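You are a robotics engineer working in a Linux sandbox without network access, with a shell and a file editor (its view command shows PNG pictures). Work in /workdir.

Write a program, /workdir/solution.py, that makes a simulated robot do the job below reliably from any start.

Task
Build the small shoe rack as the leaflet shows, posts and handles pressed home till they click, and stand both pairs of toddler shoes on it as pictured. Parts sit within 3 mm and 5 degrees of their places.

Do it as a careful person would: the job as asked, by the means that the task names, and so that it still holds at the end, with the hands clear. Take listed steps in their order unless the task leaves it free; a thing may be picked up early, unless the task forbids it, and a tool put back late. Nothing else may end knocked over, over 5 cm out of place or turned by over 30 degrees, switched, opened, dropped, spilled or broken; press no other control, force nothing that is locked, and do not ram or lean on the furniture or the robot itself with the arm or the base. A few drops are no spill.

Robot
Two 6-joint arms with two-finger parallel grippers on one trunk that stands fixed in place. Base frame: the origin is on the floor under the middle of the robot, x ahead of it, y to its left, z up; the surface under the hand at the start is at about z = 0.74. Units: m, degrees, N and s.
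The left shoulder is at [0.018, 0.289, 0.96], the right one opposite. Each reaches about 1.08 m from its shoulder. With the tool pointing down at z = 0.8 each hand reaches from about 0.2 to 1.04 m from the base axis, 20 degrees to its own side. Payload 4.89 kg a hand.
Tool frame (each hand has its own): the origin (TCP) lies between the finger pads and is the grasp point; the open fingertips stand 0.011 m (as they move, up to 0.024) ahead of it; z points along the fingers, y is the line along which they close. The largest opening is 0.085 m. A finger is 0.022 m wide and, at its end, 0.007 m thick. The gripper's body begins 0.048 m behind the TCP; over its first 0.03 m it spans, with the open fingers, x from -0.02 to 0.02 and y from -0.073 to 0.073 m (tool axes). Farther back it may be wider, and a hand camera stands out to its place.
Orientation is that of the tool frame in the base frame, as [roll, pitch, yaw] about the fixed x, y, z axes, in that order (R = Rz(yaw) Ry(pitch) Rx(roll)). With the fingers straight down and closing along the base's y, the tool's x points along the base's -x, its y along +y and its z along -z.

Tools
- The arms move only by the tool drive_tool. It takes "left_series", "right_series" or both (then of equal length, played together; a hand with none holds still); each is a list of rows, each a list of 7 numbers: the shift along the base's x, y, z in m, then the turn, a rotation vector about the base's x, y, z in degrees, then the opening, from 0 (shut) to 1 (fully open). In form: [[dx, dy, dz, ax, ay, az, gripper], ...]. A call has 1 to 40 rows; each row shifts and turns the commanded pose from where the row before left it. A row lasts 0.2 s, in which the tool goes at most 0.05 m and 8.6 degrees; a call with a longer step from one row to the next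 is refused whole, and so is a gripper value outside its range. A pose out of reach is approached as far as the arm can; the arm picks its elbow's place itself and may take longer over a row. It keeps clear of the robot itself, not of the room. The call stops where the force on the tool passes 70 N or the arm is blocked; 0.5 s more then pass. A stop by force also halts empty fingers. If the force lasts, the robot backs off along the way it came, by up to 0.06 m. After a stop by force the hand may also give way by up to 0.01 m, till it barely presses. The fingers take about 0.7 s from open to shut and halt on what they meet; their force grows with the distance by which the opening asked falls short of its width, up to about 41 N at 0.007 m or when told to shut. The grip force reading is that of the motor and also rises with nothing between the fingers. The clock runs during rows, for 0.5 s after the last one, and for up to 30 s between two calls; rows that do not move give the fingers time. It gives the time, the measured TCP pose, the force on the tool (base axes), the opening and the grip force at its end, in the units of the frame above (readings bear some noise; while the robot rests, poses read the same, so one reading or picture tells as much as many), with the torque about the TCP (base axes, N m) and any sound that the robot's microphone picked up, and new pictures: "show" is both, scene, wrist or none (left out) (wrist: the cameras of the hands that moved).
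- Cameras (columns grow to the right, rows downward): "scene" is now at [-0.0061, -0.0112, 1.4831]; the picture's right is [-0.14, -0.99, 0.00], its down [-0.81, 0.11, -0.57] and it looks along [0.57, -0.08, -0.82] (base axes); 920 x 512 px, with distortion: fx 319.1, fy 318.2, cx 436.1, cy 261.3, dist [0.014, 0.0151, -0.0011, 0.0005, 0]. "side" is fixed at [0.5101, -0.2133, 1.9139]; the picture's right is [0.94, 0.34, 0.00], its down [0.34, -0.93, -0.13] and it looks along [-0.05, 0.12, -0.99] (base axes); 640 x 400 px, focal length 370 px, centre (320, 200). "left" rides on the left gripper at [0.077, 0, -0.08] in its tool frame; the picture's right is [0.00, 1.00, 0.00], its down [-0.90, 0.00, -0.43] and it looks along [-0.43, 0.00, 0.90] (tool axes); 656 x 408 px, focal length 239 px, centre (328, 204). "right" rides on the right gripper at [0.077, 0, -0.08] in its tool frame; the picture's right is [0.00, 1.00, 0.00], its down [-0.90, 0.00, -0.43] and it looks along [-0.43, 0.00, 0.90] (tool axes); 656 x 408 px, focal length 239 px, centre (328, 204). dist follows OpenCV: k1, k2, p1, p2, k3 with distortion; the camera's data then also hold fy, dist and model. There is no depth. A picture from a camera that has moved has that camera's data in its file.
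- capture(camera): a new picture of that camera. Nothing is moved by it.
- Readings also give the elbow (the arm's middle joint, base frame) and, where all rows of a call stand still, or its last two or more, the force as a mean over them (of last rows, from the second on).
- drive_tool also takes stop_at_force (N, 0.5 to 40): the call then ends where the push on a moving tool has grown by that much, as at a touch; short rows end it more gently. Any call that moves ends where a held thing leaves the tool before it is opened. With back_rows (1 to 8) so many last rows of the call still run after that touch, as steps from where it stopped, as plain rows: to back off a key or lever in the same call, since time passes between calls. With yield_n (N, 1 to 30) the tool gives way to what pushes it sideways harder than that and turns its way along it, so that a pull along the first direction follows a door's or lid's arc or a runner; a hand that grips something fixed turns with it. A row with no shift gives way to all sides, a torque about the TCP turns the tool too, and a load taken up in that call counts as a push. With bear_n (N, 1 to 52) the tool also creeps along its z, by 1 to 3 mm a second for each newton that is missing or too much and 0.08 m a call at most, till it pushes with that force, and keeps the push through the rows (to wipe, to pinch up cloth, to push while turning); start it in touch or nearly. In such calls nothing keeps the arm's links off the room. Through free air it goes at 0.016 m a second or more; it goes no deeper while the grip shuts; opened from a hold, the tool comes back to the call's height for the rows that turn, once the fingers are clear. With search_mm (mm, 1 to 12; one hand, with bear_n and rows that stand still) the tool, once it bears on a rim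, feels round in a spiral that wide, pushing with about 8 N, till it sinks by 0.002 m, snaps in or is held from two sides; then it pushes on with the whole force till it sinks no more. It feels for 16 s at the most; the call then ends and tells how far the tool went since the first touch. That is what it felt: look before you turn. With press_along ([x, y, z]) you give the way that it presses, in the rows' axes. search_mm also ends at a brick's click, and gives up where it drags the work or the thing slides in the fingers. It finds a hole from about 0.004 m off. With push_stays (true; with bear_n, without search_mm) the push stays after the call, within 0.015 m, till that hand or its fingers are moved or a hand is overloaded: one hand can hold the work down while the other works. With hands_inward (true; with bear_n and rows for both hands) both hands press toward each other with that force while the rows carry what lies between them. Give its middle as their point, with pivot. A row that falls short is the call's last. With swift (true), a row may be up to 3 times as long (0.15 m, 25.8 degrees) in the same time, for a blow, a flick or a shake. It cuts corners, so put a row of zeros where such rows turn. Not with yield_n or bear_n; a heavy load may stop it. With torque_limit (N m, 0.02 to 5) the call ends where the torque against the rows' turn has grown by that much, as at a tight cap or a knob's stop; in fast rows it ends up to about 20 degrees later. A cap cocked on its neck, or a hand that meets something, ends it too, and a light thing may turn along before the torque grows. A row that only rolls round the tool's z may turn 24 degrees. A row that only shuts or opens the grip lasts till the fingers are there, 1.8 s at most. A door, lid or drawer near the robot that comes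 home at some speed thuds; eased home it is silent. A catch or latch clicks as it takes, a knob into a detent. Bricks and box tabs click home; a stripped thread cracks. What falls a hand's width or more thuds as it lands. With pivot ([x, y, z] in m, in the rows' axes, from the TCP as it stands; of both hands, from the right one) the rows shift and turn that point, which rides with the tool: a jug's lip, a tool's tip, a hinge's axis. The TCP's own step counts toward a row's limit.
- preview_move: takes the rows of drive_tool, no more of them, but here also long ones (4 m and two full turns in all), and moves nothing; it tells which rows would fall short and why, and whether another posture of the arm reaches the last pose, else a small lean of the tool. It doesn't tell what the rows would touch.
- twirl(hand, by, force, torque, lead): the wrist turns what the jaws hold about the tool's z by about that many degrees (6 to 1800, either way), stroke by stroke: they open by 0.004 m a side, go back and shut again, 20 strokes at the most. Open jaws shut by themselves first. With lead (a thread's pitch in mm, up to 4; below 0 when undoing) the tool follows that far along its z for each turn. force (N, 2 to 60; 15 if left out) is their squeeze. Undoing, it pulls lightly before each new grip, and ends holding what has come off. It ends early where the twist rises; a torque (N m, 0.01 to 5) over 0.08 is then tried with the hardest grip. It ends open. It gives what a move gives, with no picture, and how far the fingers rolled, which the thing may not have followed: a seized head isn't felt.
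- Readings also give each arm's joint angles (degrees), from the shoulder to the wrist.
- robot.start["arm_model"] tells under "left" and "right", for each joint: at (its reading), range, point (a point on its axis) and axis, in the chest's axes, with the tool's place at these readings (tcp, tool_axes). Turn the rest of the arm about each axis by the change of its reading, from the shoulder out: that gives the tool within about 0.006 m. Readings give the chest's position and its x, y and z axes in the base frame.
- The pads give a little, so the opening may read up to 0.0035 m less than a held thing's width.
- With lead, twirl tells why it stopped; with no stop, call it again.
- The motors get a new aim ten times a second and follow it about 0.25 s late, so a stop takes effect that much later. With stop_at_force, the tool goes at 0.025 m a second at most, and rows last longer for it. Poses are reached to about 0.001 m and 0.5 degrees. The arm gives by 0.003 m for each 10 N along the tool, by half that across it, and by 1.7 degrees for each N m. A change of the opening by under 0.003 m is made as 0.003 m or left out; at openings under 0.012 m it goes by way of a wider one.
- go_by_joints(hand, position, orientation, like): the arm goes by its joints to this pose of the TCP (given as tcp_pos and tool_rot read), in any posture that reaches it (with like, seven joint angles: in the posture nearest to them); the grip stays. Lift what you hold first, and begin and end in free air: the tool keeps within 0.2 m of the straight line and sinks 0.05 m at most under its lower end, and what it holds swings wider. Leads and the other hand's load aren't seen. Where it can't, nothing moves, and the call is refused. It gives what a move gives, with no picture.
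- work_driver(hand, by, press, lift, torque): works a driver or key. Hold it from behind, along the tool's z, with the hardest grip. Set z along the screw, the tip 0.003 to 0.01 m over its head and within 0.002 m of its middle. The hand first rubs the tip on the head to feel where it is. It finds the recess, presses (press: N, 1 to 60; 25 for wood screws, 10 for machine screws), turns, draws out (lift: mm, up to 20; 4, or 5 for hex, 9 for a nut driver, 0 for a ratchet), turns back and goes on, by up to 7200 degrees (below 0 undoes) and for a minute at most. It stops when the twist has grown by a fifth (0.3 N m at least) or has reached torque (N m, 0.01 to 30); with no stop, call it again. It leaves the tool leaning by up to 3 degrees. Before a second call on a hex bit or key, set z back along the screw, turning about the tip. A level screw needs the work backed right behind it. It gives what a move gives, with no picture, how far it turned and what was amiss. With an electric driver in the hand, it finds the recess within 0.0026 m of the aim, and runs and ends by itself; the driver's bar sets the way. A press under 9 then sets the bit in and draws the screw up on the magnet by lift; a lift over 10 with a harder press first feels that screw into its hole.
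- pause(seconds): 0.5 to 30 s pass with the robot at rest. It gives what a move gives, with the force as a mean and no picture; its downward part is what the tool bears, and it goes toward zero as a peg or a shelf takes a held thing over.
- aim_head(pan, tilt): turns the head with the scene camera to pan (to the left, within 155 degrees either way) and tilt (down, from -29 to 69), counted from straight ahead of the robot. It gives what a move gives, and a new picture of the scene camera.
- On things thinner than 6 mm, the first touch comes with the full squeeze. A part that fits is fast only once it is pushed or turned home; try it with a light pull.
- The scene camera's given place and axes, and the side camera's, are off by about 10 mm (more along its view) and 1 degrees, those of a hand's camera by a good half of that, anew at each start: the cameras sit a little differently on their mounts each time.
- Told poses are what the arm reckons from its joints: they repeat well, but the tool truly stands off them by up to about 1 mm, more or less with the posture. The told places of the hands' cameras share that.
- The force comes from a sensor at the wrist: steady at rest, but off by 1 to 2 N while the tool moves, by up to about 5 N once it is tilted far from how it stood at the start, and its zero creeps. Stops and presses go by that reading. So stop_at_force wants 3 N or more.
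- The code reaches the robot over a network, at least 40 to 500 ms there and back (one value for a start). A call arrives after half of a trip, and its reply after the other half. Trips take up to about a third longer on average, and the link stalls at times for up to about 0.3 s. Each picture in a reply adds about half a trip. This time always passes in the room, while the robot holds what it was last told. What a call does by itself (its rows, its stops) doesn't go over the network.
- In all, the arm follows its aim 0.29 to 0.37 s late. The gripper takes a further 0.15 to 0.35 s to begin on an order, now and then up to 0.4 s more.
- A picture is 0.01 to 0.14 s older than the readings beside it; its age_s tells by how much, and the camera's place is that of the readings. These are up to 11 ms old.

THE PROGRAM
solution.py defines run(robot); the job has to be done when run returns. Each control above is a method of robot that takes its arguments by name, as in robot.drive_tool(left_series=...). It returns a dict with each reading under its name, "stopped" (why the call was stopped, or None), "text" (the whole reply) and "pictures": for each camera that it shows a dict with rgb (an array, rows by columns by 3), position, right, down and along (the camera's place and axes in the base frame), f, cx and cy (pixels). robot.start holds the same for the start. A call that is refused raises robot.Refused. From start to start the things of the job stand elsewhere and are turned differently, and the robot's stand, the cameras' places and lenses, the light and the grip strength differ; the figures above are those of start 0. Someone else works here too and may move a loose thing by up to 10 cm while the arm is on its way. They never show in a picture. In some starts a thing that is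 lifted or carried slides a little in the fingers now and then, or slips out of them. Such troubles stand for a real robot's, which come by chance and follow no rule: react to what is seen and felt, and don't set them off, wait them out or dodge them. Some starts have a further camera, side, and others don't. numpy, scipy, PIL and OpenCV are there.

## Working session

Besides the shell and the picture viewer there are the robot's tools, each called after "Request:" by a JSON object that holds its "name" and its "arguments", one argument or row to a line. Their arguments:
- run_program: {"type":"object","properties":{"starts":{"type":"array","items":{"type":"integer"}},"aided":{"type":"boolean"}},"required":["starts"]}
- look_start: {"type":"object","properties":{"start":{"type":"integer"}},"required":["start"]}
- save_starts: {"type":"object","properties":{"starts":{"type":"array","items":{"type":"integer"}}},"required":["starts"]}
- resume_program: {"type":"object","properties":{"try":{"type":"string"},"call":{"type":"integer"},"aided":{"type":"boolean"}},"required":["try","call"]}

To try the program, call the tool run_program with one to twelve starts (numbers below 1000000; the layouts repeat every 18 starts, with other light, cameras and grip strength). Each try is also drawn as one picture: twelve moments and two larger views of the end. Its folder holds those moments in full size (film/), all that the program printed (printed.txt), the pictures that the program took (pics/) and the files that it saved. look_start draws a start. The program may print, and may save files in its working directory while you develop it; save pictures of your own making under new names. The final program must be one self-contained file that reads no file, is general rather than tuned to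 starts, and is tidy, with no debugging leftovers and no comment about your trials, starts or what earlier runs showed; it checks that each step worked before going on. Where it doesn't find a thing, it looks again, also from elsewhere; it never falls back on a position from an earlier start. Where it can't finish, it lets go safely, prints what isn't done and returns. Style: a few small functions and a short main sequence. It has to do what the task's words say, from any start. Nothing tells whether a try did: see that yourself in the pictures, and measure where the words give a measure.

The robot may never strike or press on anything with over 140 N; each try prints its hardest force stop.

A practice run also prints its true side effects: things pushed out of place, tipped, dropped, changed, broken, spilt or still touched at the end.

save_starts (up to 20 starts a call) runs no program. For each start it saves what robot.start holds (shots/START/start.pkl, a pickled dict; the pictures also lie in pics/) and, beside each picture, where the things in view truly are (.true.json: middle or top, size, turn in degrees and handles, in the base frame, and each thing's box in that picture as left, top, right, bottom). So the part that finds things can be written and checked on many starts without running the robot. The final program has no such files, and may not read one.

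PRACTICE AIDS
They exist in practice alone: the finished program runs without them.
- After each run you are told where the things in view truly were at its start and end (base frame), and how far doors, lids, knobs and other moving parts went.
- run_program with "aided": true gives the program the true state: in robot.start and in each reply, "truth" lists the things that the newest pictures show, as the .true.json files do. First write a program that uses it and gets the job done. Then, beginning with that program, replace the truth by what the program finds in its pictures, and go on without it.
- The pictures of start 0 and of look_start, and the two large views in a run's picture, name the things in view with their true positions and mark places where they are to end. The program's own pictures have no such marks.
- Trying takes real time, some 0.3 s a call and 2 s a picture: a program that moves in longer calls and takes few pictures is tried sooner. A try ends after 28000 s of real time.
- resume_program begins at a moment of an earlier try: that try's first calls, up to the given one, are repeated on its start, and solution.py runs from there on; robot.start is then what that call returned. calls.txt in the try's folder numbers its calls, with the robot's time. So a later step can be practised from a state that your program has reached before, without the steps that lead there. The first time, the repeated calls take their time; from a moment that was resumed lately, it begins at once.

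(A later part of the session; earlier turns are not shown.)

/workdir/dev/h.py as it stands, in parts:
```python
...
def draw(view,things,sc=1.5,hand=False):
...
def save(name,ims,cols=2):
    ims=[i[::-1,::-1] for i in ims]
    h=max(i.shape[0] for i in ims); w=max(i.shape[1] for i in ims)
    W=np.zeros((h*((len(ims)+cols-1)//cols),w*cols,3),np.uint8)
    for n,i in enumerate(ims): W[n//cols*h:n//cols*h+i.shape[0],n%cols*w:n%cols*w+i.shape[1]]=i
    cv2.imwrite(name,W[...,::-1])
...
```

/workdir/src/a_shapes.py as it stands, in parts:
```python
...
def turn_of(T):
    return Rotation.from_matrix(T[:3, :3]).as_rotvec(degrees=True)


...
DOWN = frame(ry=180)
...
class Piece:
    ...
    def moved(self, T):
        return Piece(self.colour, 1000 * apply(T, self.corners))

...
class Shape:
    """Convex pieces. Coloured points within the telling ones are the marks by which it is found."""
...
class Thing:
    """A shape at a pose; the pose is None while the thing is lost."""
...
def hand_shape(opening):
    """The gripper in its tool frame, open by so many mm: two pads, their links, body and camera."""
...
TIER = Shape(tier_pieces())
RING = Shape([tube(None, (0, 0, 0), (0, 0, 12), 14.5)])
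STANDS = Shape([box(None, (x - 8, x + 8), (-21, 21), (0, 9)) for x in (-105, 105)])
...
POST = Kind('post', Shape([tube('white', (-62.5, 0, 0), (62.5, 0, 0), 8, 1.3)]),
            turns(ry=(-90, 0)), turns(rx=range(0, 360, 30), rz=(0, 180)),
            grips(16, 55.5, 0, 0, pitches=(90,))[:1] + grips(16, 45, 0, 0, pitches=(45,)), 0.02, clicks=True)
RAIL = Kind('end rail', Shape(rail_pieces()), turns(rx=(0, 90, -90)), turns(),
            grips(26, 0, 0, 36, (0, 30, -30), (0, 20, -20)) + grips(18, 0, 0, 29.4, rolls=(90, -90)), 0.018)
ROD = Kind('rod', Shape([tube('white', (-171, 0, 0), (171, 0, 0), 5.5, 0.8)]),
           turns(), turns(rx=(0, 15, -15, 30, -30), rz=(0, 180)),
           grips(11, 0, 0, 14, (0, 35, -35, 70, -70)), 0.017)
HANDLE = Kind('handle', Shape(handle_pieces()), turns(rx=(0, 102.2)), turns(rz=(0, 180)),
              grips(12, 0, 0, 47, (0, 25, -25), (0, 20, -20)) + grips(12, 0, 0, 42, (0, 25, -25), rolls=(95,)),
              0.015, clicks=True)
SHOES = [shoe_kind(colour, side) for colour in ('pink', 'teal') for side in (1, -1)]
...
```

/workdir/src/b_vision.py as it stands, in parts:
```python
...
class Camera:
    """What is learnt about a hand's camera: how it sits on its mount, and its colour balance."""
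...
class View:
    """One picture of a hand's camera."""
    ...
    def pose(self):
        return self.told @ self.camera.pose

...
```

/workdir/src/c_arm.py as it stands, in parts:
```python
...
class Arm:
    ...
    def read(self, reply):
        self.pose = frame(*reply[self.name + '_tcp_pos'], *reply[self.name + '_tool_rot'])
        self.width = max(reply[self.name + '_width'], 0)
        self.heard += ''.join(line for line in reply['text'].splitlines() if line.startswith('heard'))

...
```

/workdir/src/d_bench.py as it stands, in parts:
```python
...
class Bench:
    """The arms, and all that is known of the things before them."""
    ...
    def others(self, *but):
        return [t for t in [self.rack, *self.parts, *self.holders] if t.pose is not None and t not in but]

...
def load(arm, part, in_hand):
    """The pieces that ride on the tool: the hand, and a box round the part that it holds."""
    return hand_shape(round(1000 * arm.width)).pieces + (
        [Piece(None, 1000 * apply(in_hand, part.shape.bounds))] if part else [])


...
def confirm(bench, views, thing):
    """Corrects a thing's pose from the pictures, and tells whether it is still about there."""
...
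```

View /workdir/runs/010_start0/film.png

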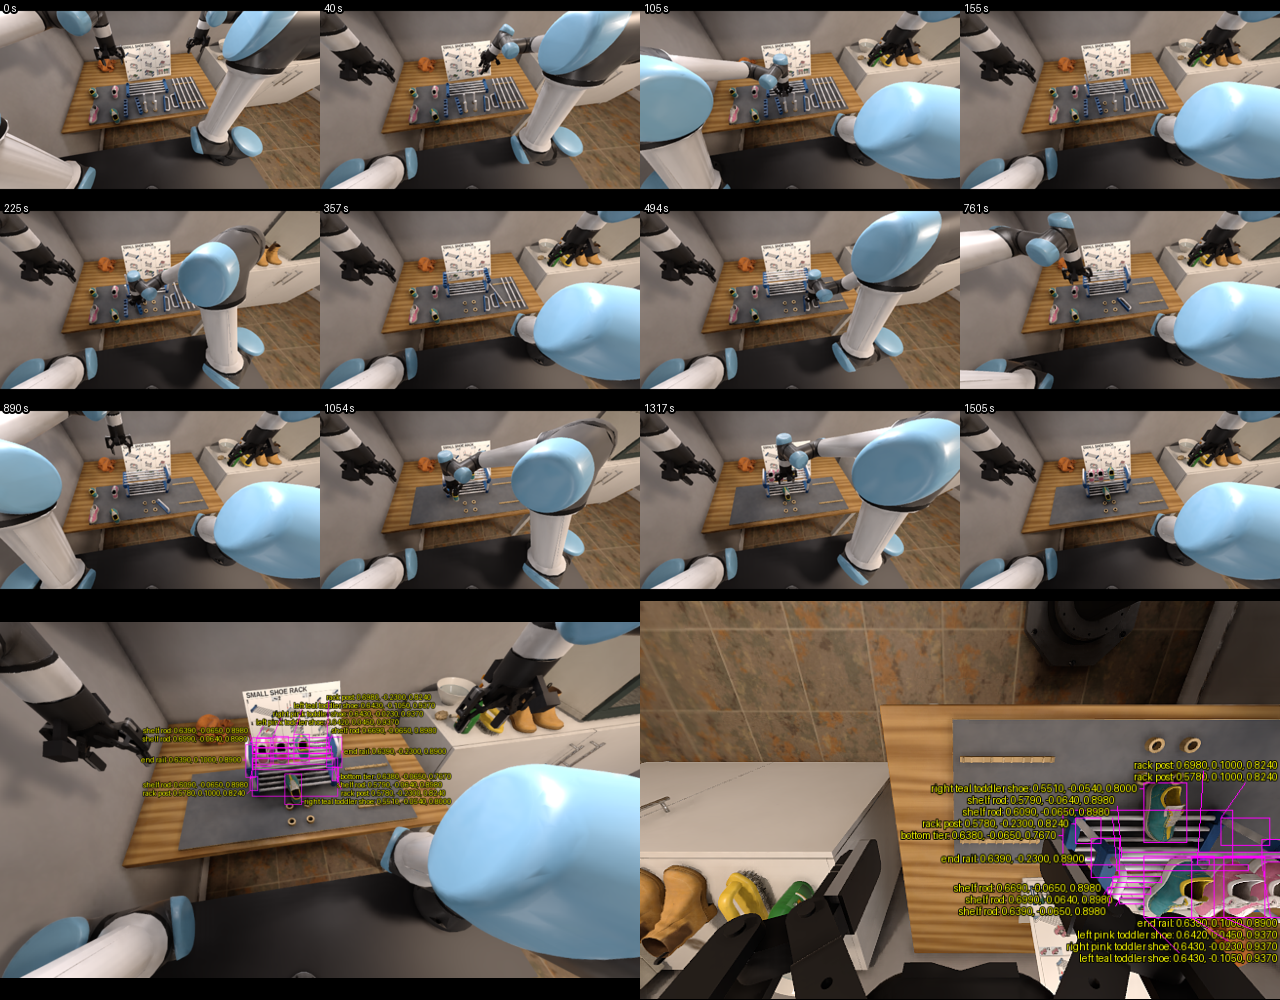

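```bash
cd /workdir && cat runs/010_start0/log.txt | cut -c1-200 | sed -n 231,330p; echo; tail -32 runs/010_start5/log.txt | cut -c1-200; echo; grep -v "confirm post\|search" runs/010_start12/log.txt | cut -c1-200 | head -60
```

```text
[387 t918]   lower 4 gap 9.4 [0.6, 0.5, -0.5]
[388 t920]   lower 7 gap 2.8 [-0.4, 0.1, 1.2]
[389 t922]    ! ['heard: snap']
[389 t922]   seat True heard: snap [-3.7, 2.0, 25.1]
[391 t926] MOVE left pink shoe left 0.1 [ -0.6 275.3  32.4] l1y4 l0y-0 
[393 t929]   confirm left pink shoe [123] True 0.72 err [-1.   0.   1.3] 0.1 tilt 1/0
[395 t932]   confirm left pink shoe [124] True 0.81 err [-0.7 -0.4  1.9] -0.1 tilt 1/0
[395 t932]   confirm left pink shoe [123, 124] True 0.81 err [-0.7 -0.4  2.3] -0.1 tilt 1/0
[397 t938]   picked w36.6 [0.8 0.3 0.4]
[399 t942]   inhand 125 [ 0.1 -0.8  0.1] [ 0.4  0.1 -0. ] 0.71 err [-1.3  0.7  1.8] -0.3 tilt 1/2
[399 t942]   confirm rack [125] True 0.94 err [-0.1 -0.1  1.6] -0.1 tilt 0/0
[400 t946]   lower 4 gap 0.3 [-0.5, 0.4, 1.1]
[400 t946]   seat True  [-0.5, 0.4, 1.1]
[404 t952]   confirm rack [126] True 0.94 err [-0.1 -0.2  1.7] -0.1 tilt 0/0
[404 t952]   confirm left pink shoe [126] True 0.70 err [-1.3  0.5  2.3] 0.5 tilt 0/0
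[404 t952]   in_place True [-0.3 -0.3  0.3] [-0.2  0.1 -0.4]
[404 t952] MOVE right pink shoe left 2.1 [-203.1  420.6   32. ] l1y170 l0y-0 
[406 t959]   confirm right pink shoe [127] True 0.75 err [ 1.3 -0.3  1. ] 0.5 tilt 1/0
[408 t962]   confirm right pink shoe [128] True 0.81 err [1.5 0.1 2. ] 0.6 tilt 1/0
[408 t962]   confirm right pink shoe [127, 128] True 0.80 err [1.3 0.3 2.5] 0.6 tilt 2/0
[410 t969]   picked w37.7 [-0.9  0.5  0.3]
[412 t976]   inhand 129 [-1.6  0.5  0.6] [-0.9  0.3 -3.5] 0.73 err [-0.3  0.1  2.1] 0.4 tilt 1/2
[412 t976]   confirm rack [129] True 0.94 err [0.1 0.1 1.6] -0.1 tilt 0/0
[413 t981]   lower 4 gap 0.5 [-0.5, 0.0, 0.1]
[413 t981]   seat True  [-0.5, 0.0, 0.1]
[417 t987]   confirm rack [130] True 0.92 err [-0.1 -0.2  1.7] -0.1 tilt 0/0
[417 t987]   confirm right pink shoe [130] True 0.63 err [-1.8 -0.1  2.6] 0.6 tilt 0/0
[417 t987]   in_place True [0.5 0.5 0.5] [-0.1 -0.3  0.7]
[417 t987] MOVE left teal shoe left 0.7 [ 19.  462.8  29.2] l11y31 l0y-0 
[419 t992]   confirm left teal shoe [131] True 0.94 err [-1.2  0.1  0.5] -0.9 tilt 13/13
[421 t997]   confirm left teal shoe [132] True 0.94 err [-1.3  0.5  1.1] -1.0 tilt 14/13
[421 t997]   confirm left teal shoe [131, 132] True 0.95 err [-1.2  0.4  2. ] -1.0 tilt 14/13
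[423 t1004]   picked w38.9 [-0.7 -0.1  0.7]
[425 t1010]   inhand 133 [-1.6 -0.6 -2.8] [ 2.3 -2.9  5. ] 0.83 err [-1.3  0.5  3.1] -0.7 tilt 4/6
[425 t1010]   confirm rack [133] True 0.95 err [ 0.3 -0.2  1.7] -0.1 tilt 0/0
[426 t1015]   lower 4 gap 2.1 [-0.2, 0.3, 0.8]
[426 t1015]   seat True  [-0.2, 0.3, 0.8]
[430 t1021]   confirm rack [134] True 0.92 err [ 0.4 -0.2  1.7] -0.1 tilt 0/0
[430 t1021]   confirm left teal shoe [134] True 0.74 err [-1.1 -0.1  4.3] -0.5 tilt 1/0
[430 t1021]   in_place True [-0.5  0.2  2.1] [-0.2  0.4 -0.4]
[430 t1021] MOVE right teal shoe right 1.9 [-234.9  266.6   31.8] l2y21 l0y-0 
[433 t1032]   confirm right teal shoe [135] True 0.83 err [-0.8 -0.4  0.6] 0.3 tilt 1/0
[435 t1034]   confirm right teal shoe [136] True 0.88 err [-0.2  0.3  1.3] 0.1 tilt 2/0
[435 t1034]   confirm right teal shoe [135, 136] True 0.90 err [-0.2  0.6  1.8] 0.1 tilt 3/0
[437 t1042]   picked w37.7 [-0.1  0.1  0.4]
[439 t1044]   inhand 137 [-0.  -0.4 -0.1] [-0.9 -0.2 -0.1] 0.74 err [ 0.1 -0.5  2. ] 0.3 tilt 2/0
[439 t1044]   confirm rack [137] True 0.80 err [-0.3 -0.6  1.7] 0.0 tilt 0/0
[441 t1060]   lower 4 gap -57.8 [-0.6, -1.6, -2.8]
[441 t1060]   seat True  [-0.6, -1.6, -2.8]
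[445 t1066]   confirm rack [138] True 0.89 err [ 0.4 -0.1  1.7] -0.1 tilt 0/0
[445 t1066]   confirm right teal shoe [138] False 0.29 err [19.4 -3.7 81.4] -1.6 tilt 1/19
[460 t1091]   search right pink shoe 1 None
[460 t1091]   search right teal shoe 1 ('right teal shoe', array([-87.3,   9.2,  48.5]), 7, 17)
[460 t1091]   search right pink shoe 3 None
[460 t1091]   search right pink shoe 30 None
[460 t1091] MOVE right teal shoe right 1.6 [-87.3   9.2  48.5] l5y7 l12y-0 
[463 t1126]   confirm right teal shoe [145] True 0.86 err [ 1.5 -2.   0.1] 0.9 tilt 17/19
[465 t1129]   confirm right teal shoe [146] True 0.86 err [ 0.2 -2.1  0.2] 0.8 tilt 18/19
[465 t1129]   confirm right teal shoe [145, 146] True 0.88 err [ 0.1 -1.8 -0.1] 0.8 tilt 19/19
[481 t1160]   search right pink shoe 1 None
[481 t1160]   search right pink shoe 3 None
[481 t1160]   search right pink shoe 30 None
[481 t1160] MOVE right teal shoe right 1.7 [-88.3  10.1  49.1] l7y8 l12y-0 
[484 t1188]   confirm right teal shoe [153] True 0.83 err [-0.5  1.1  0.6] -2.8 tilt 19/19
[486 t1191]   confirm right teal shoe [154] True 0.84 err [-0.3 -1.   0.7] 0.5 tilt 18/19
[486 t1191]   confirm right teal shoe [153, 154] True 0.89 err [-0.2 -1.   0.7] 0.3 tilt 18/19
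[502 t1222]   search right pink shoe 1 None
[502 t1222]   search right pink shoe 3 None
[502 t1222]   search right pink shoe 30 None
[502 t1222] MOVE right teal shoe right 1.6 [-88.4  10.3  49.1] l7y8 l12y-0 
[505 t1252]   confirm right teal shoe [161] True 0.78 err [-0.6  1.1  0.7] -2.9 tilt 19/19
[507 t1255]   confirm right teal shoe [162] True 0.87 err [-0.5 -0.9  0.8] 0.5 tilt 19/19
[507 t1255]   confirm right teal shoe [161, 162] True 0.87 err [-0.4 -1.   0.9] 0.4 tilt 18/19
[523 t1286]   search right pink shoe 1 None
[523 t1286]   search right pink shoe 3 None
[523 t1286]   search right pink shoe 30 None
[523 t1286] MOVE right teal shoe right 1.4 [-88.3   9.9  49.5] l7y7 l12y-0 
[526 t1317]   confirm right teal shoe [169] True 0.87 err [-0.9  1.   1. ] -2.6 tilt 19/19
[528 t1320]   confirm right teal shoe [170] True 0.86 err [-0.4 -1.1  1. ] 0.3 tilt 18/19
[528 t1320]   confirm right teal shoe [169, 170] True 0.88 err [-0.3 -1.2  0.9] 0.2 tilt 18/19
[544 t1351]   search right pink shoe 1 None
[544 t1351]   search right pink shoe 3 None
[544 t1351]   search right pink shoe 30 None
[544 t1351] MOVE right teal shoe right 1.6 [-88.4   9.7  49.2] l7y8 l12y-0 
[547 t1379]   confirm right teal shoe [177] True 0.85 err [-0.7  0.9  0.7] -3.2 tilt 18/19
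[549 t1382]   confirm right teal shoe [178] True 0.86 err [-0.5 -1.1  0.8] 0.5 tilt 18/19
[549 t1382]   confirm right teal shoe [177, 178] True 0.87 err [-0.4 -1.   0.9] 0.3 tilt 18/19
[565 t1412]   search right pink shoe 1 None
[565 t1412]   search right pink shoe 3 None
[565 t1412]   search right pink shoe 30 None
[565 t1412] MOVE right teal shoe right 1.6 [-88.3  10.2  49.1] l7y8 l12y-0 
[568 t1442]   confirm right teal shoe [185] True 0.78 err [-0.8  1.   0.7] -2.9 tilt 18/19
[570 t1445]   confirm right teal shoe [186] True 0.84 err [-0.3 -1.1  0.8] 0.2 tilt 18/19
[570 t1445]   confirm right teal shoe [185, 186] True 0.87 err [-0.2 -1.1  0.9] 0.1 tilt 18/19
[586 t1475]   search right pink shoe 1 None
[586 t1475]   search right pink shoe 3 None
[586 t1475]   search right pink shoe 30 None
[589 t1504] END cpu 290

[176 t409]   inhand 54 [0. 0. 0.] [ 0.  0. -0.] 0.17 err [-0.4  0.8 -3.2] -0.4 tilt 0/5
[176 t409]   confirm rack [54] True 0.97 err [-0.5  1.   1.9] -0.2 tilt 0/0
[177 t413]   lower 4 gap -5.0 [0.2, 0.5, 2.9]
[177 t413]   seat True  [0.2, 0.5, 2.9]
[181 t421]   confirm rack [55] True 0.99 err [-0.2  1.1  1.9] -0.2 tilt 0/0
[181 t421]   confirm rod [55] True 0.95 err [ 2.9 -1.7 -3.3] -0.5 tilt 1/0
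[181 t421]   in_place False [-2.5 -3.  -5. ] [ 0.1 -0.6 -0.4]
[181 t421] MOVE rod right 1.0 [ 63.3  -3.2 142.7] l1y88 l0y89 
[183 t427]   confirm rod [56] True 0.89 err [ 0.8 -1.6 -3.3] -0.3 tilt 1/0
[185 t430]   confirm rod [57] True 0.95 err [-1.1 -0.9 -3.3] -0.1 tilt 1/0
[185 t430]   confirm rod [56, 57] True 0.96 err [-1.  -1.9 -3.3] -0.2 tilt 1/0
[187 t436]   picked w10.5 [-0.2  0.1  0.7]
[189 t438]   inhand 58 [0. 0. 0.] [-0. -0. -0.] 0.21 err [ 0.1 -1.9 -4.1] -0.2 tilt 0/1
[189 t438]   confirm rack [58] True 0.87 err [-0.6  0.8  1.9] -0.2 tilt 0/0
[190 t441]   lower 4 gap -4.7 [-0.4, -0.3, 0.4]
[190 t441]   seat True  [-0.4, -0.3, 0.4]
[194 t449]   confirm rack [59] True 0.99 err [-0.2  1.   1.9] -0.2 tilt 0/0
[194 t449]   confirm rod [59] True 0.94 err [ 2.5 -3.5 -3. ] -0.6 tilt 0/0
[194 t449]   in_place False [ 2.3  2.6 -4.7] [-0.1 -0.3 -0.4]
[194 t449] MOVE rod right 1.0 [ 62.9  -3.  143. ] l0y88 l0y89 
[196 t454]   confirm rod [60] True 0.91 err [ 0.3 -3.4 -3. ] -0.4 tilt 0/0
[198 t458]   confirm rod [61] True 0.95 err [-1.6 -2.2 -3. ] -0.5 tilt 0/0
[198 t458]   confirm rod [60, 61] True 0.96 err [-1.4  0.3 -3. ] -0.5 tilt 0/0
[200 t463]   picked w10.7 [0.3 0.7 0.8]
[202 t465]   inhand 62 [-0.2  0.1  0.4] [-0.  -0.7  0. ] 0.81 err [-1.   0.5 -4.2] -0.8 tilt 1/1
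[202 t465]   confirm rack [62] True 0.98 err [-0.9  1.   1.9] -0.2 tilt 0/0
[203 t469]   lower 4 gap -5.1 [0.4, 0.8, 2.1]
[203 t469]   seat True  [0.4, 0.8, 2.1]
[207 t476]   confirm rack [63] True 0.99 err [-0.   1.   1.9] -0.2 tilt 0/0
[207 t476]   confirm rod [63] True 0.93 err [ 2.8 -1.3 -3.4] 0.1 tilt 0/0
[207 t476]   in_place False [-1.1 -4.9 -3.1] [0.  0.3 0.3]
[210 t484] END cpu 37

[3 t7] wall 0.62
[20 t53] calibrated [641.5  40.4 752.7] [array([  3.7,   1. , -12.3,  -0.2,  -0. ,   0.1]), array([ 0.6,  2. ,  4.1,  0.1, -0.1, -0.3])] 0.94 err [ 0.5 -0.6  2.7] 0.2 tilt 0/0
[20 t53] wall 0.624
[33 t79] MOVE post left 0.0 [-154.3   35.5   62.5] l0y-0 l0y0 
[39 t110]   picked w15.9 [ 0.8 -0.   0.3]
[41 t115]   inhand 18 [ 1.1 -0.   0.3] [ 0.  -0.5 -0. ] 0.80 err [-1.1  0.3  1.7] -66.6 tilt 1/0
[41 t115]   confirm rack [18] True 0.99 err [ 1.  -0.4  2.7] 0.2 tilt 0/0
[42 t119]   lower 4 gap 0.9 [-0.2, -0.2, 1.3]
[43 t121]    ! ['heard: snap']
[43 t121]   seat True heard: snap [-5.7, 1.5, 27.6]
[45 t125] MOVE post left 0.0 [-226.2   35.1   62.5] l0y1 l0y0 
[51 t138]   picked w15.9 [ 0.  -0.4  0.8]
[53 t143]   inhand 21 [ 0.1  0.  -0.5] [-0.   0.5 -0. ] 0.70 err [-0.   0.2  3.7] 74.2 tilt 1/0
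[53 t143]   confirm rack [21] True 0.98 err [-0.   0.1  2.7] 0.1 tilt 0/0
[54 t146]   lower 4 gap 20.1 [-0.2, 0.1, -0.3]
[55 t148]   lower 7 gap 2.0 [0.4, -0.1, 1.3]
[56 t150]    ! ['heard: snap']
[56 t150]   seat True heard: snap [-6.3, -0.8, 28.3]
[58 t155] MOVE post right 0.3 [-154.2  -36.5   62.5] l0y1 l0y0 
[65 t173]   picked w15.9 [ 0.4 -0.2  0.5]
[67 t178]   inhand 24 [-0.4 -0.  -0.5] [0.  0.3 0. ] 0.87 err [-0.2 -0.6  3.5] -53.2 tilt 0/0
[67 t178]   confirm rack [24] True 0.99 err [-0.8 -1.1  2.7] 0.2 tilt 0/0
[68 t181]   lower 4 gap 19.4 [0.2, 0.1, 0.5]
[69 t183]   lower 7 gap 1.8 [1.0, -0.1, 1.4]
[70 t185]    ! ['heard: snap']
[70 t185]   seat True heard: snap [-4.4, -1.3, 27.4]
[72 t190] MOVE post right 0.0 [-226.2  -36.2   62.5] l0y0 l0y0 
[78 t203]   picked w15.9 [0.2 0.4 0.4]
[80 t207]   inhand 27 [-0.7 -0.  -0.8] [0.  0.5 0. ] 0.83 err [0.1 0.2 3.1] 71.0 tilt 0/0
[80 t207]   confirm rack [27] True 0.90 err [-0.8 -1.4  2.7] 0.2 tilt 0/0
[81 t210]   lower 4 gap 20.7 [0.5, -0.3, -0.6]
[82 t212]   lower 7 gap 20.2 [0.0, 1.3, -1.3]
[83 t231]    ! ['the right tool went since the first touch: [-0.0019, 0.0007, -0.0012]']
[84 t233]    ! ['heard: snap']
[84 t233]   seat True heard: snap [-0.6, -3.5, 31.9]
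[86 t238] MOVE end rail right 0.1 [-200.8   91.1   22.7] l0y18 l0y0 
[88 t241]   confirm end rail [28] True 0.95 err [ 0.6 -0.2  2.4] 0.1 tilt 0/0
[90 t244]   confirm end rail [29] True 0.96 err [ 0.2 -0.4  2.4] 0.1 tilt 0/0
[90 t244]   confirm end rail [28, 29] True 0.97 err [ 0.2 -0.4  2.4] 0.1 tilt 0/0
[92 t251]   picked w25.9 [-0.3  0.   0.3]
[94 t255]   inhand 30 [-0.1 -0.1 -0. ] [ 0.   0.5 -0.1] 0.79 err [-0.1 -0.8  2.2] 0.3 tilt 0/0
[94 t255]   confirm rack [30] True 0.98 err [-1.  -1.6  2.7] 0.6 tilt 0/0
[95 t258]   lower 4 gap 16.9 [-0.9, 1.0, -1.1]
[96 t260]   lower 7 gap 17.5 [-0.8, 2.1, -1.6]
[97 t264]    ! ['the right tool went since the first touch: [-0.0002, 0.0004, -0.0176]', 'stopped in row 3 (right hand): it sank and bears again, or is held from two sides; the commanded pose is now t
[97 t264]   seat True  [-0.5, 0.2, 2.2]
[101 t270]   confirm rack [31] True 0.98 err [-0.9 -1.3  2.7] 0.6 tilt 0/0
[101 t270]   confirm end rail [31] True 0.95 err [-0.3 -0.7  2.3] 0.5 tilt 1/0
[101 t270]   in_place True [ 0.4 -0.8 -0.1] [-0.4 -0.5 -0.1]
[101 t270] MOVE end rail right 1.7 [-186.1  182.4   22.7] l0y0 l0y181 
[103 t274]   confirm end rail [32] True 0.93 err [ 1.  -0.1  2.4] 0.1 tilt 0/0
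[105 t277]   confirm end rail [33] True 0.97 err [-0.  -0.1  2.4] 0.2 tilt 0/0
[105 t277]   confirm end rail [32, 33] True 0.97 err [-0.  -0.1  2.4] 0.2 tilt 0/0
[107 t284]   picked w25.9 [-0.   0.2  0.4]
[109 t290]   inhand 34 [-0.4 -0.1 -2. ] [ 0.   1.8 -0. ] 0.62 err [ 0.  -0.7  4.8] 0.2 tilt 2/1
[109 t290]   confirm rack [34] True 0.98 err [0.6 0.6 2.7] 0.6 tilt 0/0
[110 t295]   lower 4 gap 4.7 [0.5, -0.7, 0.6]
[111 t296]   lower 7 gap 4.4 [-0.9, -1.3, 1.1]
[112 t314]    ! ['the right tool went since the first touch: [-0.004, 0.0073, -0.0022]']
[112 t314]   seat True  [-3.3, -9.2, 8.2]
```

```bash
cd /workdir && sed -n 434,443p runs/010_start0/calls.txt | cut -c1-400; echo; sed -n '/MOVE rod/,$p' runs/010_start5/log.txt | head -24 | cut -c1-200; echo; sed -n '/112 t314/,$p' runs/010_start12/log.txt | head -34 | cut -c1-200
```

```text
434 1034.5 s drive_tool
435 1034.8 s capture
436 1039.8 s drive_tool
437 1042.2 s drive_tool
438 1044.0 s drive_tool
439 1044.2 s capture
440 1053.9 s drive_tool
441 1059.8 s drive_tool
442 1061.4 s drive_tool
443 1063.3 s drive_tool

[114 t272] MOVE rod right 0.8 [ -95.3 -249.5   12.9] l0y-1 l0y89 
[117 t280]   confirm rod [36] True 0.95 err [0.3 1.1 1.9] -0.2 tilt 0/0
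[119 t283]   confirm rod [37] True 0.97 err [-1.4  1.4  1.9] -0.2 tilt 0/0
[119 t283]   confirm rod [36, 37] True 0.98 err [-0.9  1.4  1.9] -0.2 tilt 0/0
[121 t289]   picked w10.5 [0.1 0.3 0.1]
[123 t294]   inhand 38 [-0.3  0.1  0.3] [-0.  -1.2  0.1] 0.95 err [-0.3 -1.4  1.5] -0.7 tilt 1/0
[123 t294]   confirm rack [38] True 0.97 err [-0.5  0.8  1.9] -0.2 tilt 0/0
[124 t298]   lower 4 gap -0.2 [-0.8, 0.5, 0.3]
[124 t298]   seat True  [-0.8, 0.5, 0.3]
[128 t305]   confirm rack [39] True 0.98 err [-0.3  1.   1.9] -0.2 tilt 0/0
[128 t305]   confirm rod [39] True 0.95 err [ 4.1  0.3 -5.1] -1.2 tilt 3/0
[128 t305]   in_place False [-1.6  2.4 -7.8] [-1.1  2.4 -1. ]
[128 t305] MOVE rod right 1.1 [ 64.5   0.9 141. ] l3y88 l0y89 
[130 t311]   confirm rod [40] True 0.94 err [ 1.4  0.4 -5.1] -0.2 tilt 3/0
[132 t314]   confirm rod [41] True 0.97 err [-0.8  2.7 -5.1] 0.2 tilt 3/0
[132 t314]   confirm rod [40, 41] True 0.95 err [-0.6  8.6 -5.1] 0.1 tilt 3/0
[135 t322]   picked w10.5 [-0.2 -0.   2. ]
[137 t324]   inhand 42 [0. 0. 0.] [0. 0. 0.] 0.22 err [-0.   8.9 -5. ] -0.3 tilt 0/3
[137 t324]   confirm rack [42] True 0.92 err [-0.4  1.1  1.9] -0.2 tilt 0/0
[138 t328]   lower 4 gap -1.3 [-0.6, 0.5, 1.1]
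[138 t328]   seat True  [-0.6, 0.5, 1.1]
[142 t335]   confirm rack [43] True 0.98 err [-0.2  1.   1.9] -0.2 tilt 0/0
[142 t335]   confirm rod [43] True 0.96 err [ 4.3  2.1 -6.5] 0.4 tilt 0/2
[142 t335]   in_place False [6.6 3.8 0.7] [ 0.1 -0.1  0.6]

[112 t314]    ! ['the right tool went since the first touch: [-0.004, 0.0073, -0.0022]']
[112 t314]   seat True  [-3.3, -9.2, 8.2]
[116 t326]   confirm rack [35] True 0.99 err [0.6 0.6 2.7] 0.0 tilt 0/0
[116 t326]   confirm end rail [35] True 0.94 err [ 0.2 -0.7  4.2] 0.2 tilt 1/0
[116 t326]   in_place True [-0.5 -0.4  1.8] [-0.3  0.4  0.2]
[116 t326] MOVE rod right 0.5 [ -89.3 -251.5   12.9] l0y0 l0y89 
[118 t331]   confirm rod [36] True 0.95 err [ 0.2 -0.4  2.6] 0.2 tilt 0/0
[120 t334]   confirm rod [37] True 0.97 err [-2.2 -0.1  2.6] 0.2 tilt 0/0
[120 t334]   confirm rod [36, 37] True 0.97 err [-1.8 -0.1  2.6] 0.2 tilt 0/0
[122 t341]   picked w10.4 [ 0.3  0.3 -0.3]
[124 t346]   inhand 38 [ 0.4 -0.2 -2.2] [ 0.1  1.8 -0.1] 0.59 err [ 0.1 -2.8  5. ] 0.2 tilt 2/0
[124 t346]   confirm rack [38] True 0.98 err [ 0.6 -1.9  2.7] -0.0 tilt 0/0
[125 t350]   lower 4 gap 2.9 [-0.9, -0.7, 1.7]
[125 t350]   seat True  [-0.9, -0.7, 1.7]
[129 t358]   confirm rack [39] True 0.98 err [ 0.2 -0.3  2.6] 0.0 tilt 0/0
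[129 t358]   confirm rod [39] True 0.79 err [ 2.9 -5.5 -3. ] 1.0 tilt 2/0
[129 t358]   in_place False [-4.1 -3.8 -5.5] [-0.8  1.6  0.9]
[129 t358] MOVE rod right 1.1 [ 54.4   0.1 142.3] l2y90 l0y89 
[131 t364]   confirm rod [40] True 0.91 err [ 0.8 -2.8 -3. ] 0.2 tilt 2/0
[133 t368]   confirm rod [41] True 0.97 err [ 0.4 -1.4 -3. ] 0.0 tilt 2/0
[133 t368]   confirm rod [40, 41] True 0.98 err [ 0.4 -1.4 -3. ] 0.1 tilt 2/0
[135 t374]   picked w10.4 [ 0.1 -0.4  0.6]
[137 t377]   inhand 42 [ 0.7 -0.1 -3.6] [ 0.   2.5 -0.1] 0.95 err [ 0.7 -2.1 -0.2] 0.2 tilt 2/2
[137 t377]   confirm rack [42] True 0.98 err [ 0.6 -2.2  2.6] -0.1 tilt 0/0
[138 t382]   lower 4 gap -2.1 [0.8, -0.4, 1.4]
[138 t382]   seat True  [0.8, -0.4, 1.4]
[142 t389]   confirm rack [43] True 0.98 err [ 0.2 -0.1  2.6] 0.0 tilt 0/0
[142 t389]   confirm rod [43] True 0.95 err [ 6.   0.6 -8.1] -1.2 tilt 5/0
[142 t389]   in_place False [ -0.8   2.8 -11.7] [ 4.2 -2.  -1.1]
[142 t389] MOVE rod right 1.2 [ 56.5   5.2 137.2] l5y88 l0y89 
[144 t396]   confirm rod [44] True 0.91 err [ 1.5  0.7 -8.1] -0.3 tilt 5/0
[146 t399]   confirm rod [45] True 0.93 err [ 2.   0.8 -8.1] -0.4 tilt 5/0
[146 t399]   confirm rod [44, 45] True 0.96 err [ 2.   0.9 -8.1] -0.3 tilt 5/0
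[148 t406]   picked w10.4 [-0.2 -0.6 -0. ]
```

```bash
cd /workdir && cat >> dev/h.py <<'EOF'

KINDS={k.name:k for k in [POST,RAIL,ROD,HANDLE,*SHOES]}
def lv(run,n):
    """load a logged view with its bench"""
    import types
    d=pickle.load(open(f'/workdir/runs/{run}/v{n:03}.pkl','rb'))
    cam=Camera(); cam.pose,cam.grey=d['cam']
    v=View({**d['pic'],'rgb':cv2.imdecode(d['pic']['rgb'],1)},cam,Thing(hand_shape(round(1000*d['width'])),d['pose'])); v.truth=d['truth']; v.d=d
    b=Bench.__new__(Bench); b.origin,b.wall,b.spots=d['origin'],d['wall'],d['spots']
    b.rack=Thing(Shape(TIER.pieces+[p.moved(pl) for k,pl in d['built'] for p in KINDS[k].shape.pieces]),d['rack'])
    b.parts=[Thing(KINDS[k].shape,p,KINDS[k]) for k,p in d['parts']]
    b.holders=[Thing(RING if r else STANDS,p) for r,p in d['holders']]
    return v,b
EOF
cat > dev/u1.py <<'EOF'
exec(open('/workdir/dev/h.py').read())
ims=[]
for run,n in (('010_start5',39),('010_start12',39),('010_start0',66),('010_start0',137)):
    v,b=lv(run,n); ims.append(draw(v,[t for t in b.others() if t not in b.holders],1.3))
    print(v.hand.pose[:3,3],turn_of(v.hand.pose@DOWN))
save('/workdir/v/a.png',ims)
EOF
python3 dev/u1.py
```

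```text
[ 0.74 -0.01  1.02] [-0.1 -0.   0.2]
[0.68 0.04 1.02] [-0.1  0.2  0.1]
[ 0.53 -0.32  0.93] [ 0.3 -0.4 -0.1]
[0.39 0.19 0.89] [-2.87  0.6  20.92]
```

View /workdir/v/a.png

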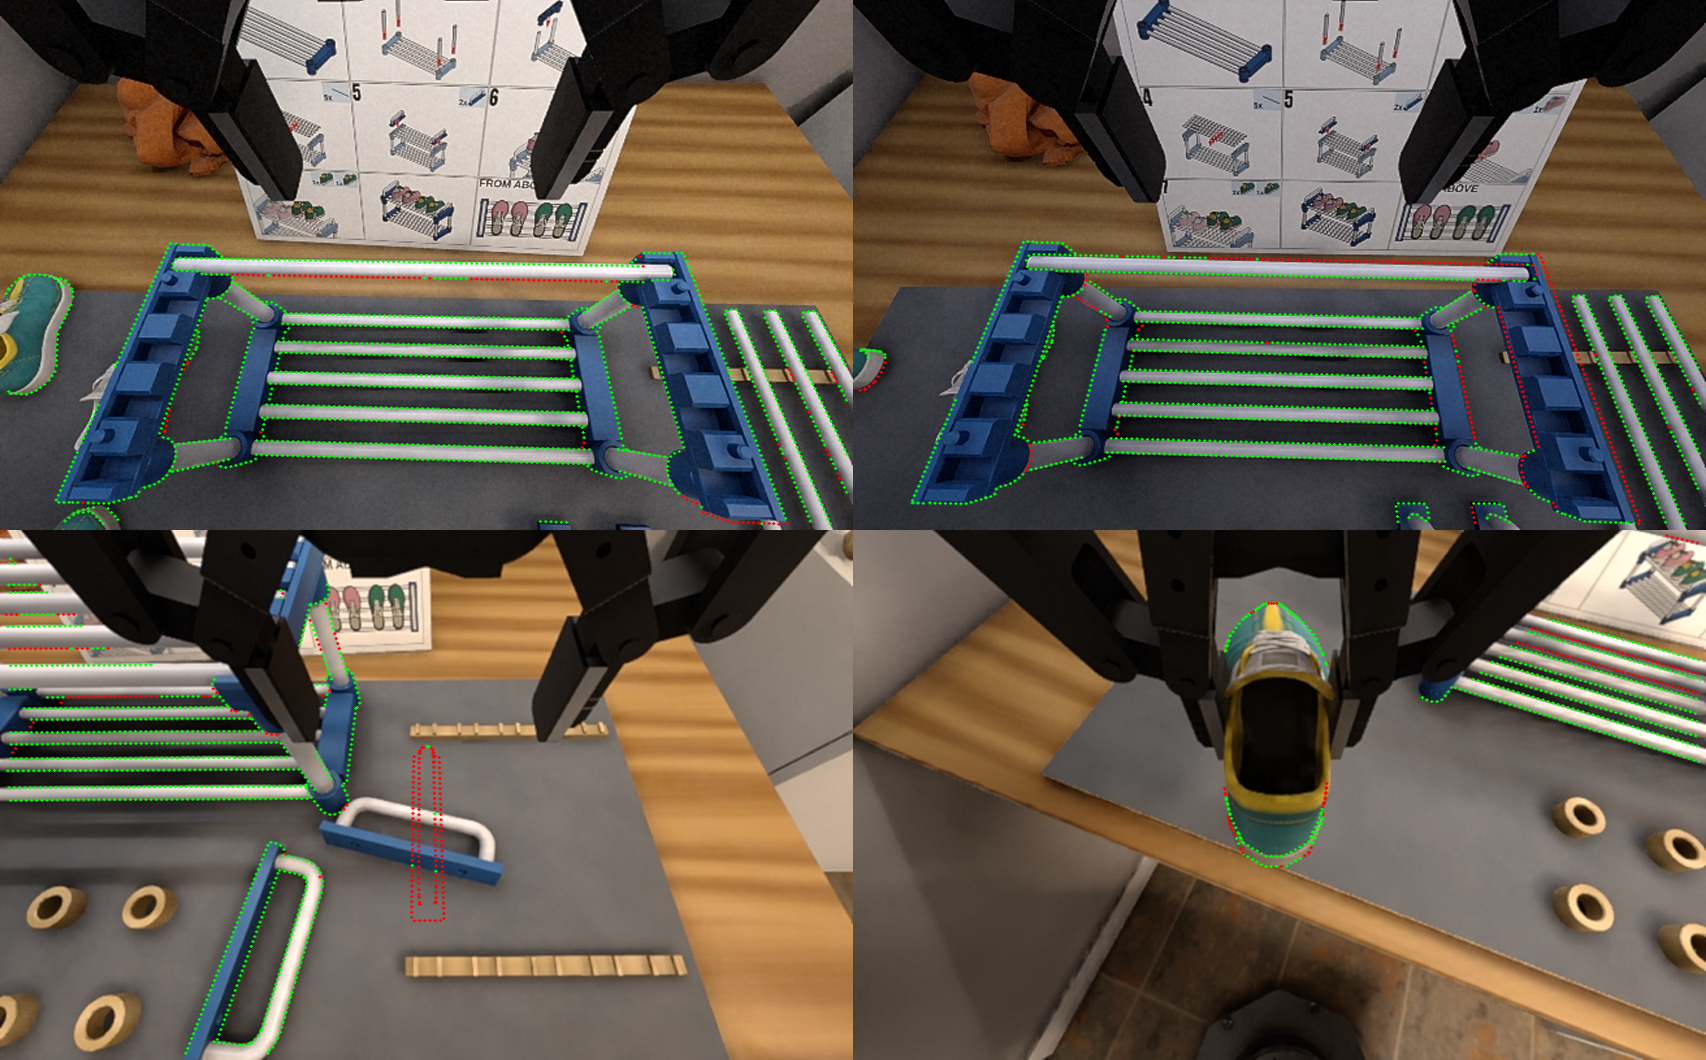

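```bash
cd /workdir && grep -n -i -B2 -A22 "def right\|lying" dev/e5.py dev/e6.py | head -70; cat > dev/u1.py <<'EOF'
exec(open('/workdir/dev/h.py').read())
ims=[]
for run,n in (('010_start0',75),('010_start0',84),('010_start0',96),('010_start0',113)):
    v,b=lv(run,n); ims.append(draw(v,[t for t in b.others() if t not in b.holders],1.1))
save('/workdir/v/a.png',ims)
EOF
python3 dev/u1.py
```

```text
(no output)
```

View /workdir/v/a.png

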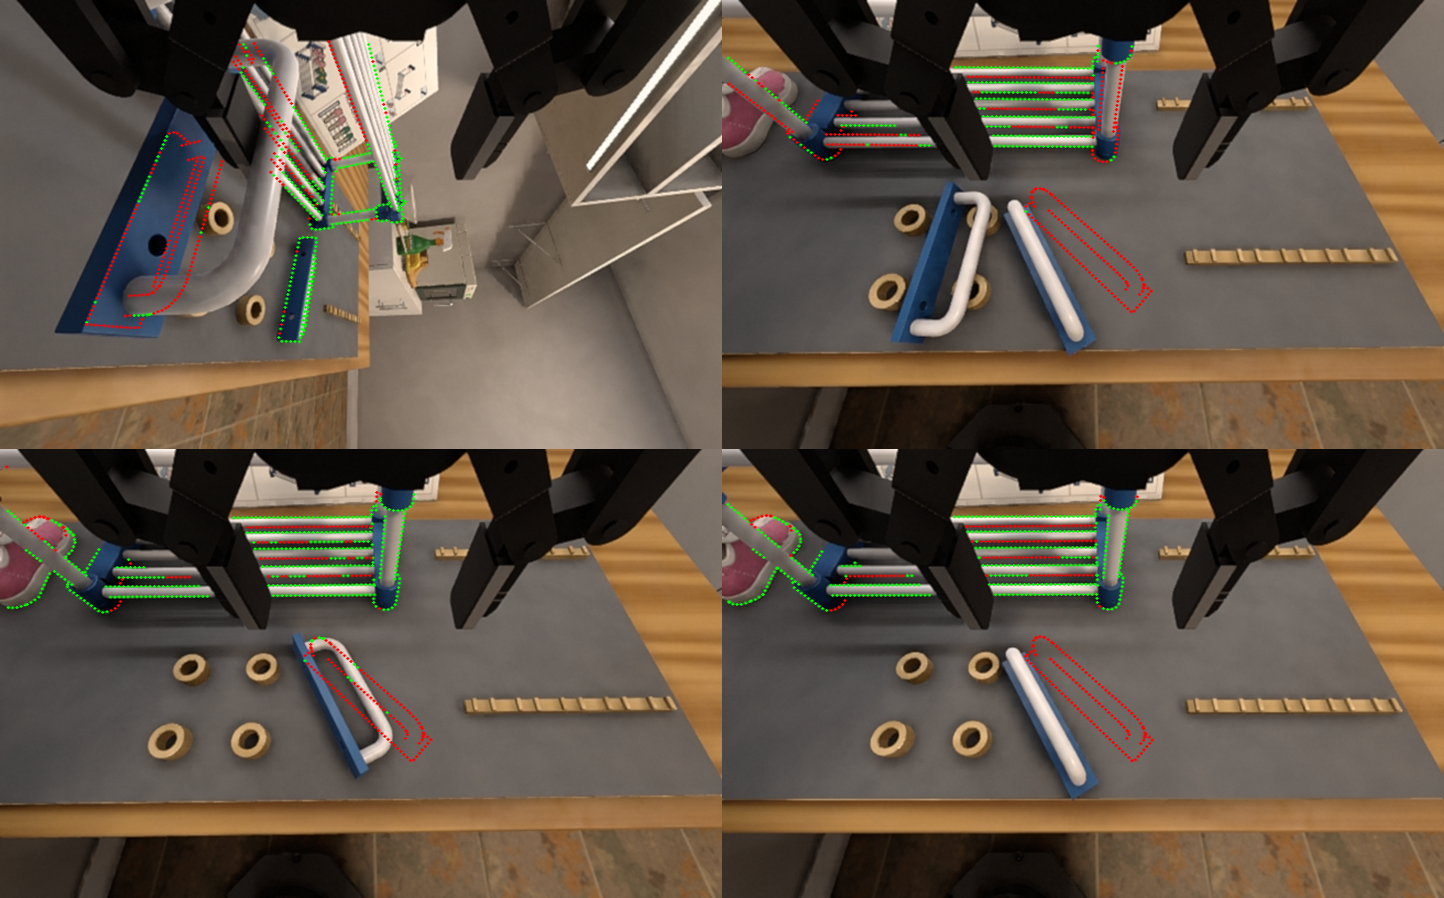

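```bash
cd /workdir && cat > dev/u1.py <<'EOF'
exec(open('/workdir/dev/h.py').read())
ims=[]
for run,n in (('010_start12',34),('010_start12',38),('010_start0',146),('010_start0',130)):
    v,b=lv(run,n)
    confirm(b,[v],b.rack)
    ims.append(draw(v,[t for t in b.others() if t not in b.holders],1.3))
save('/workdir/v/a.png',ims)
EOF
python3 dev/u1.py
```

```text
(no output)
```

View /workdir/v/a.png

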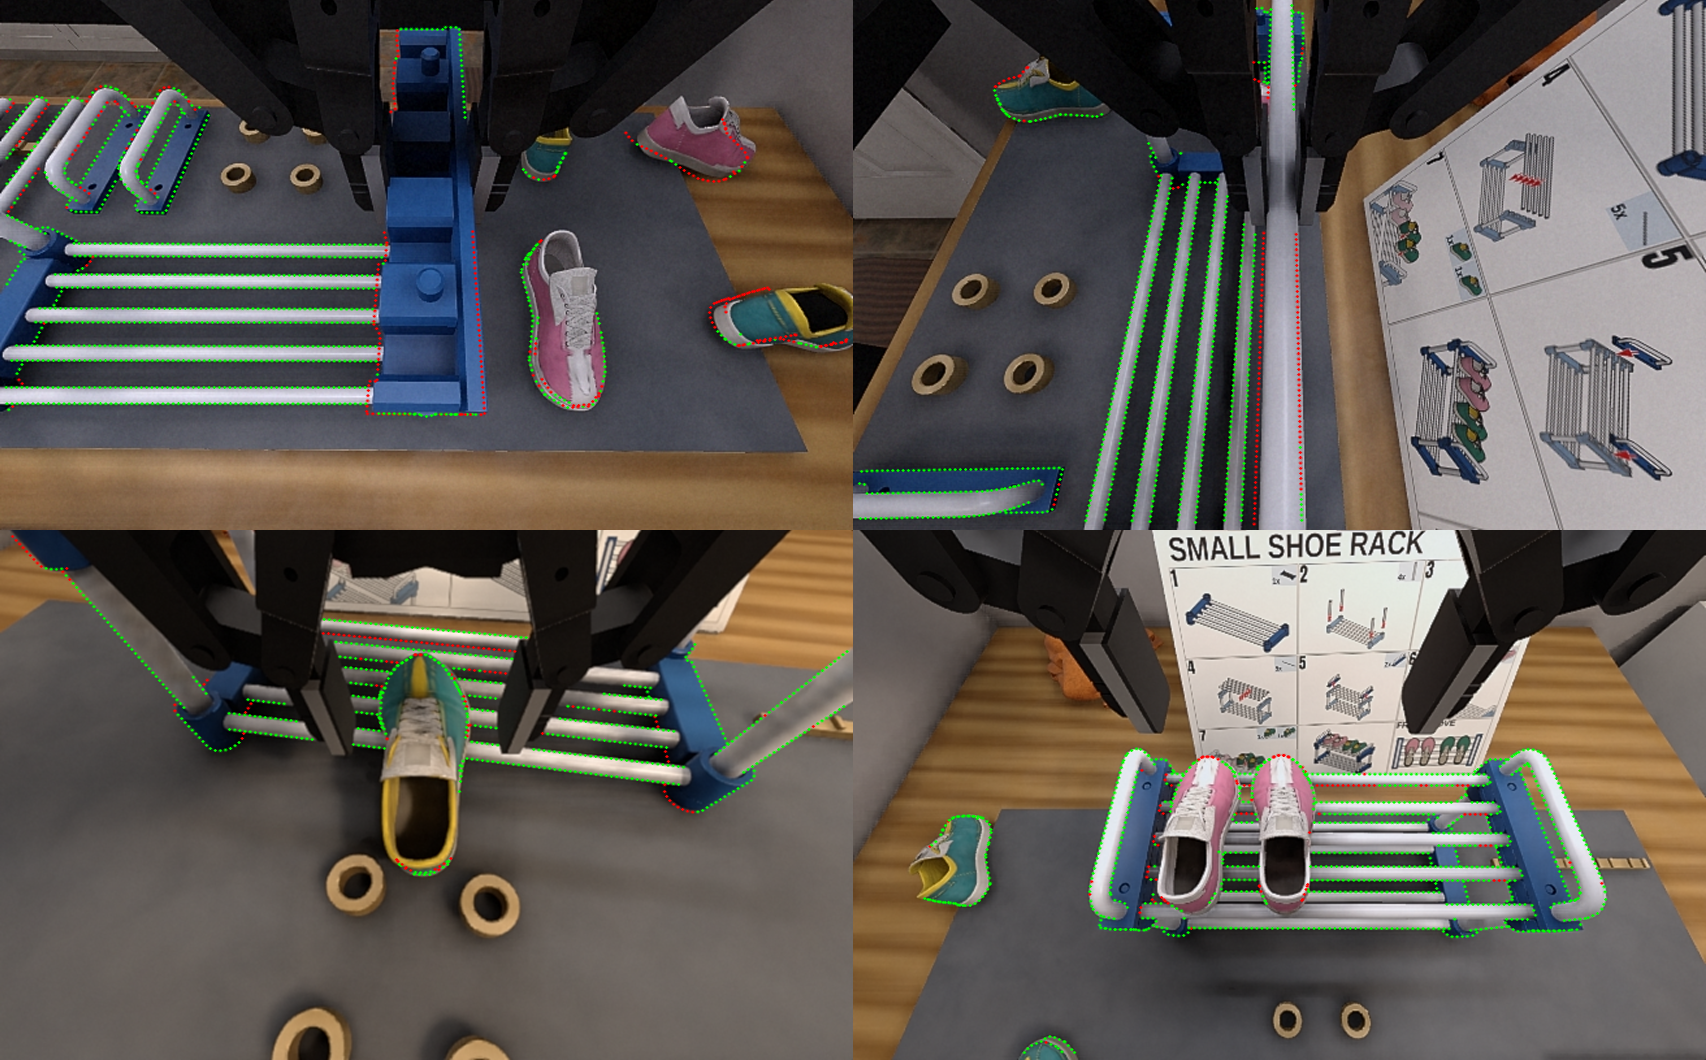

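```bash
cd /workdir && ls shots/0 shots/0/pics pics | head -30; python3 -c "
import json
d=json.load(open('shots/0/pics/000_scene.true.json'))
for x in (d if isinstance(d,list) else d.get('things',d))[7:10]: print(x)
print(set(k for x in d for k in x))
"; grep -n "0.0025\|2\.5" dev/e*.py dev/m*.py | head
```

```text
pics:

shots/0:
pics
start.pkl

shots/0/pics:
000_left.json
000_left.png
000_left.true.json
000_right.json
000_right.png
000_right.true.json
000_scene.json
000_scene.png
000_scene.true.json
000_side.json
000_side.png
000_side.true.json
{'name': 'shelf rod', 'centre': [0.548, -0.484, 0.763], 'size': [0.342, 0.011, 0.011], 'yaw': 0.0, 'tilt': 0, 'foot_top_z': [0.758, 0.769], 'box': [544, 188, 591, 277]}
{'name': 'left pink toddler shoe', 'centre': [0.638, 0.21, 0.783], 'size': [0.135, 0.057, 0.066], 'yaw': 4.0, 'tilt': 0, 'foot_top_z': [0.75, 0.816], 'box': [320, 214, 341, 252]}
{'name': 'right pink toddler shoe', 'centre': [0.434, 0.355, 0.783], 'size': [0.135, 0.057, 0.066], 'yaw': 170.0, 'tilt': 0, 'foot_top_z': [0.75, 0.816], 'box': [254, 269, 285, 324]}
{'n', 't', 'h', '_', 'i', 's', 'g', 'm', 'e'}
dev/m6.py:44:    save('v/a.png',[draw(V[i],th,2.5)[0:620,400:1400] for i in (1,4,5,8,10,16)],cols=2)
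```

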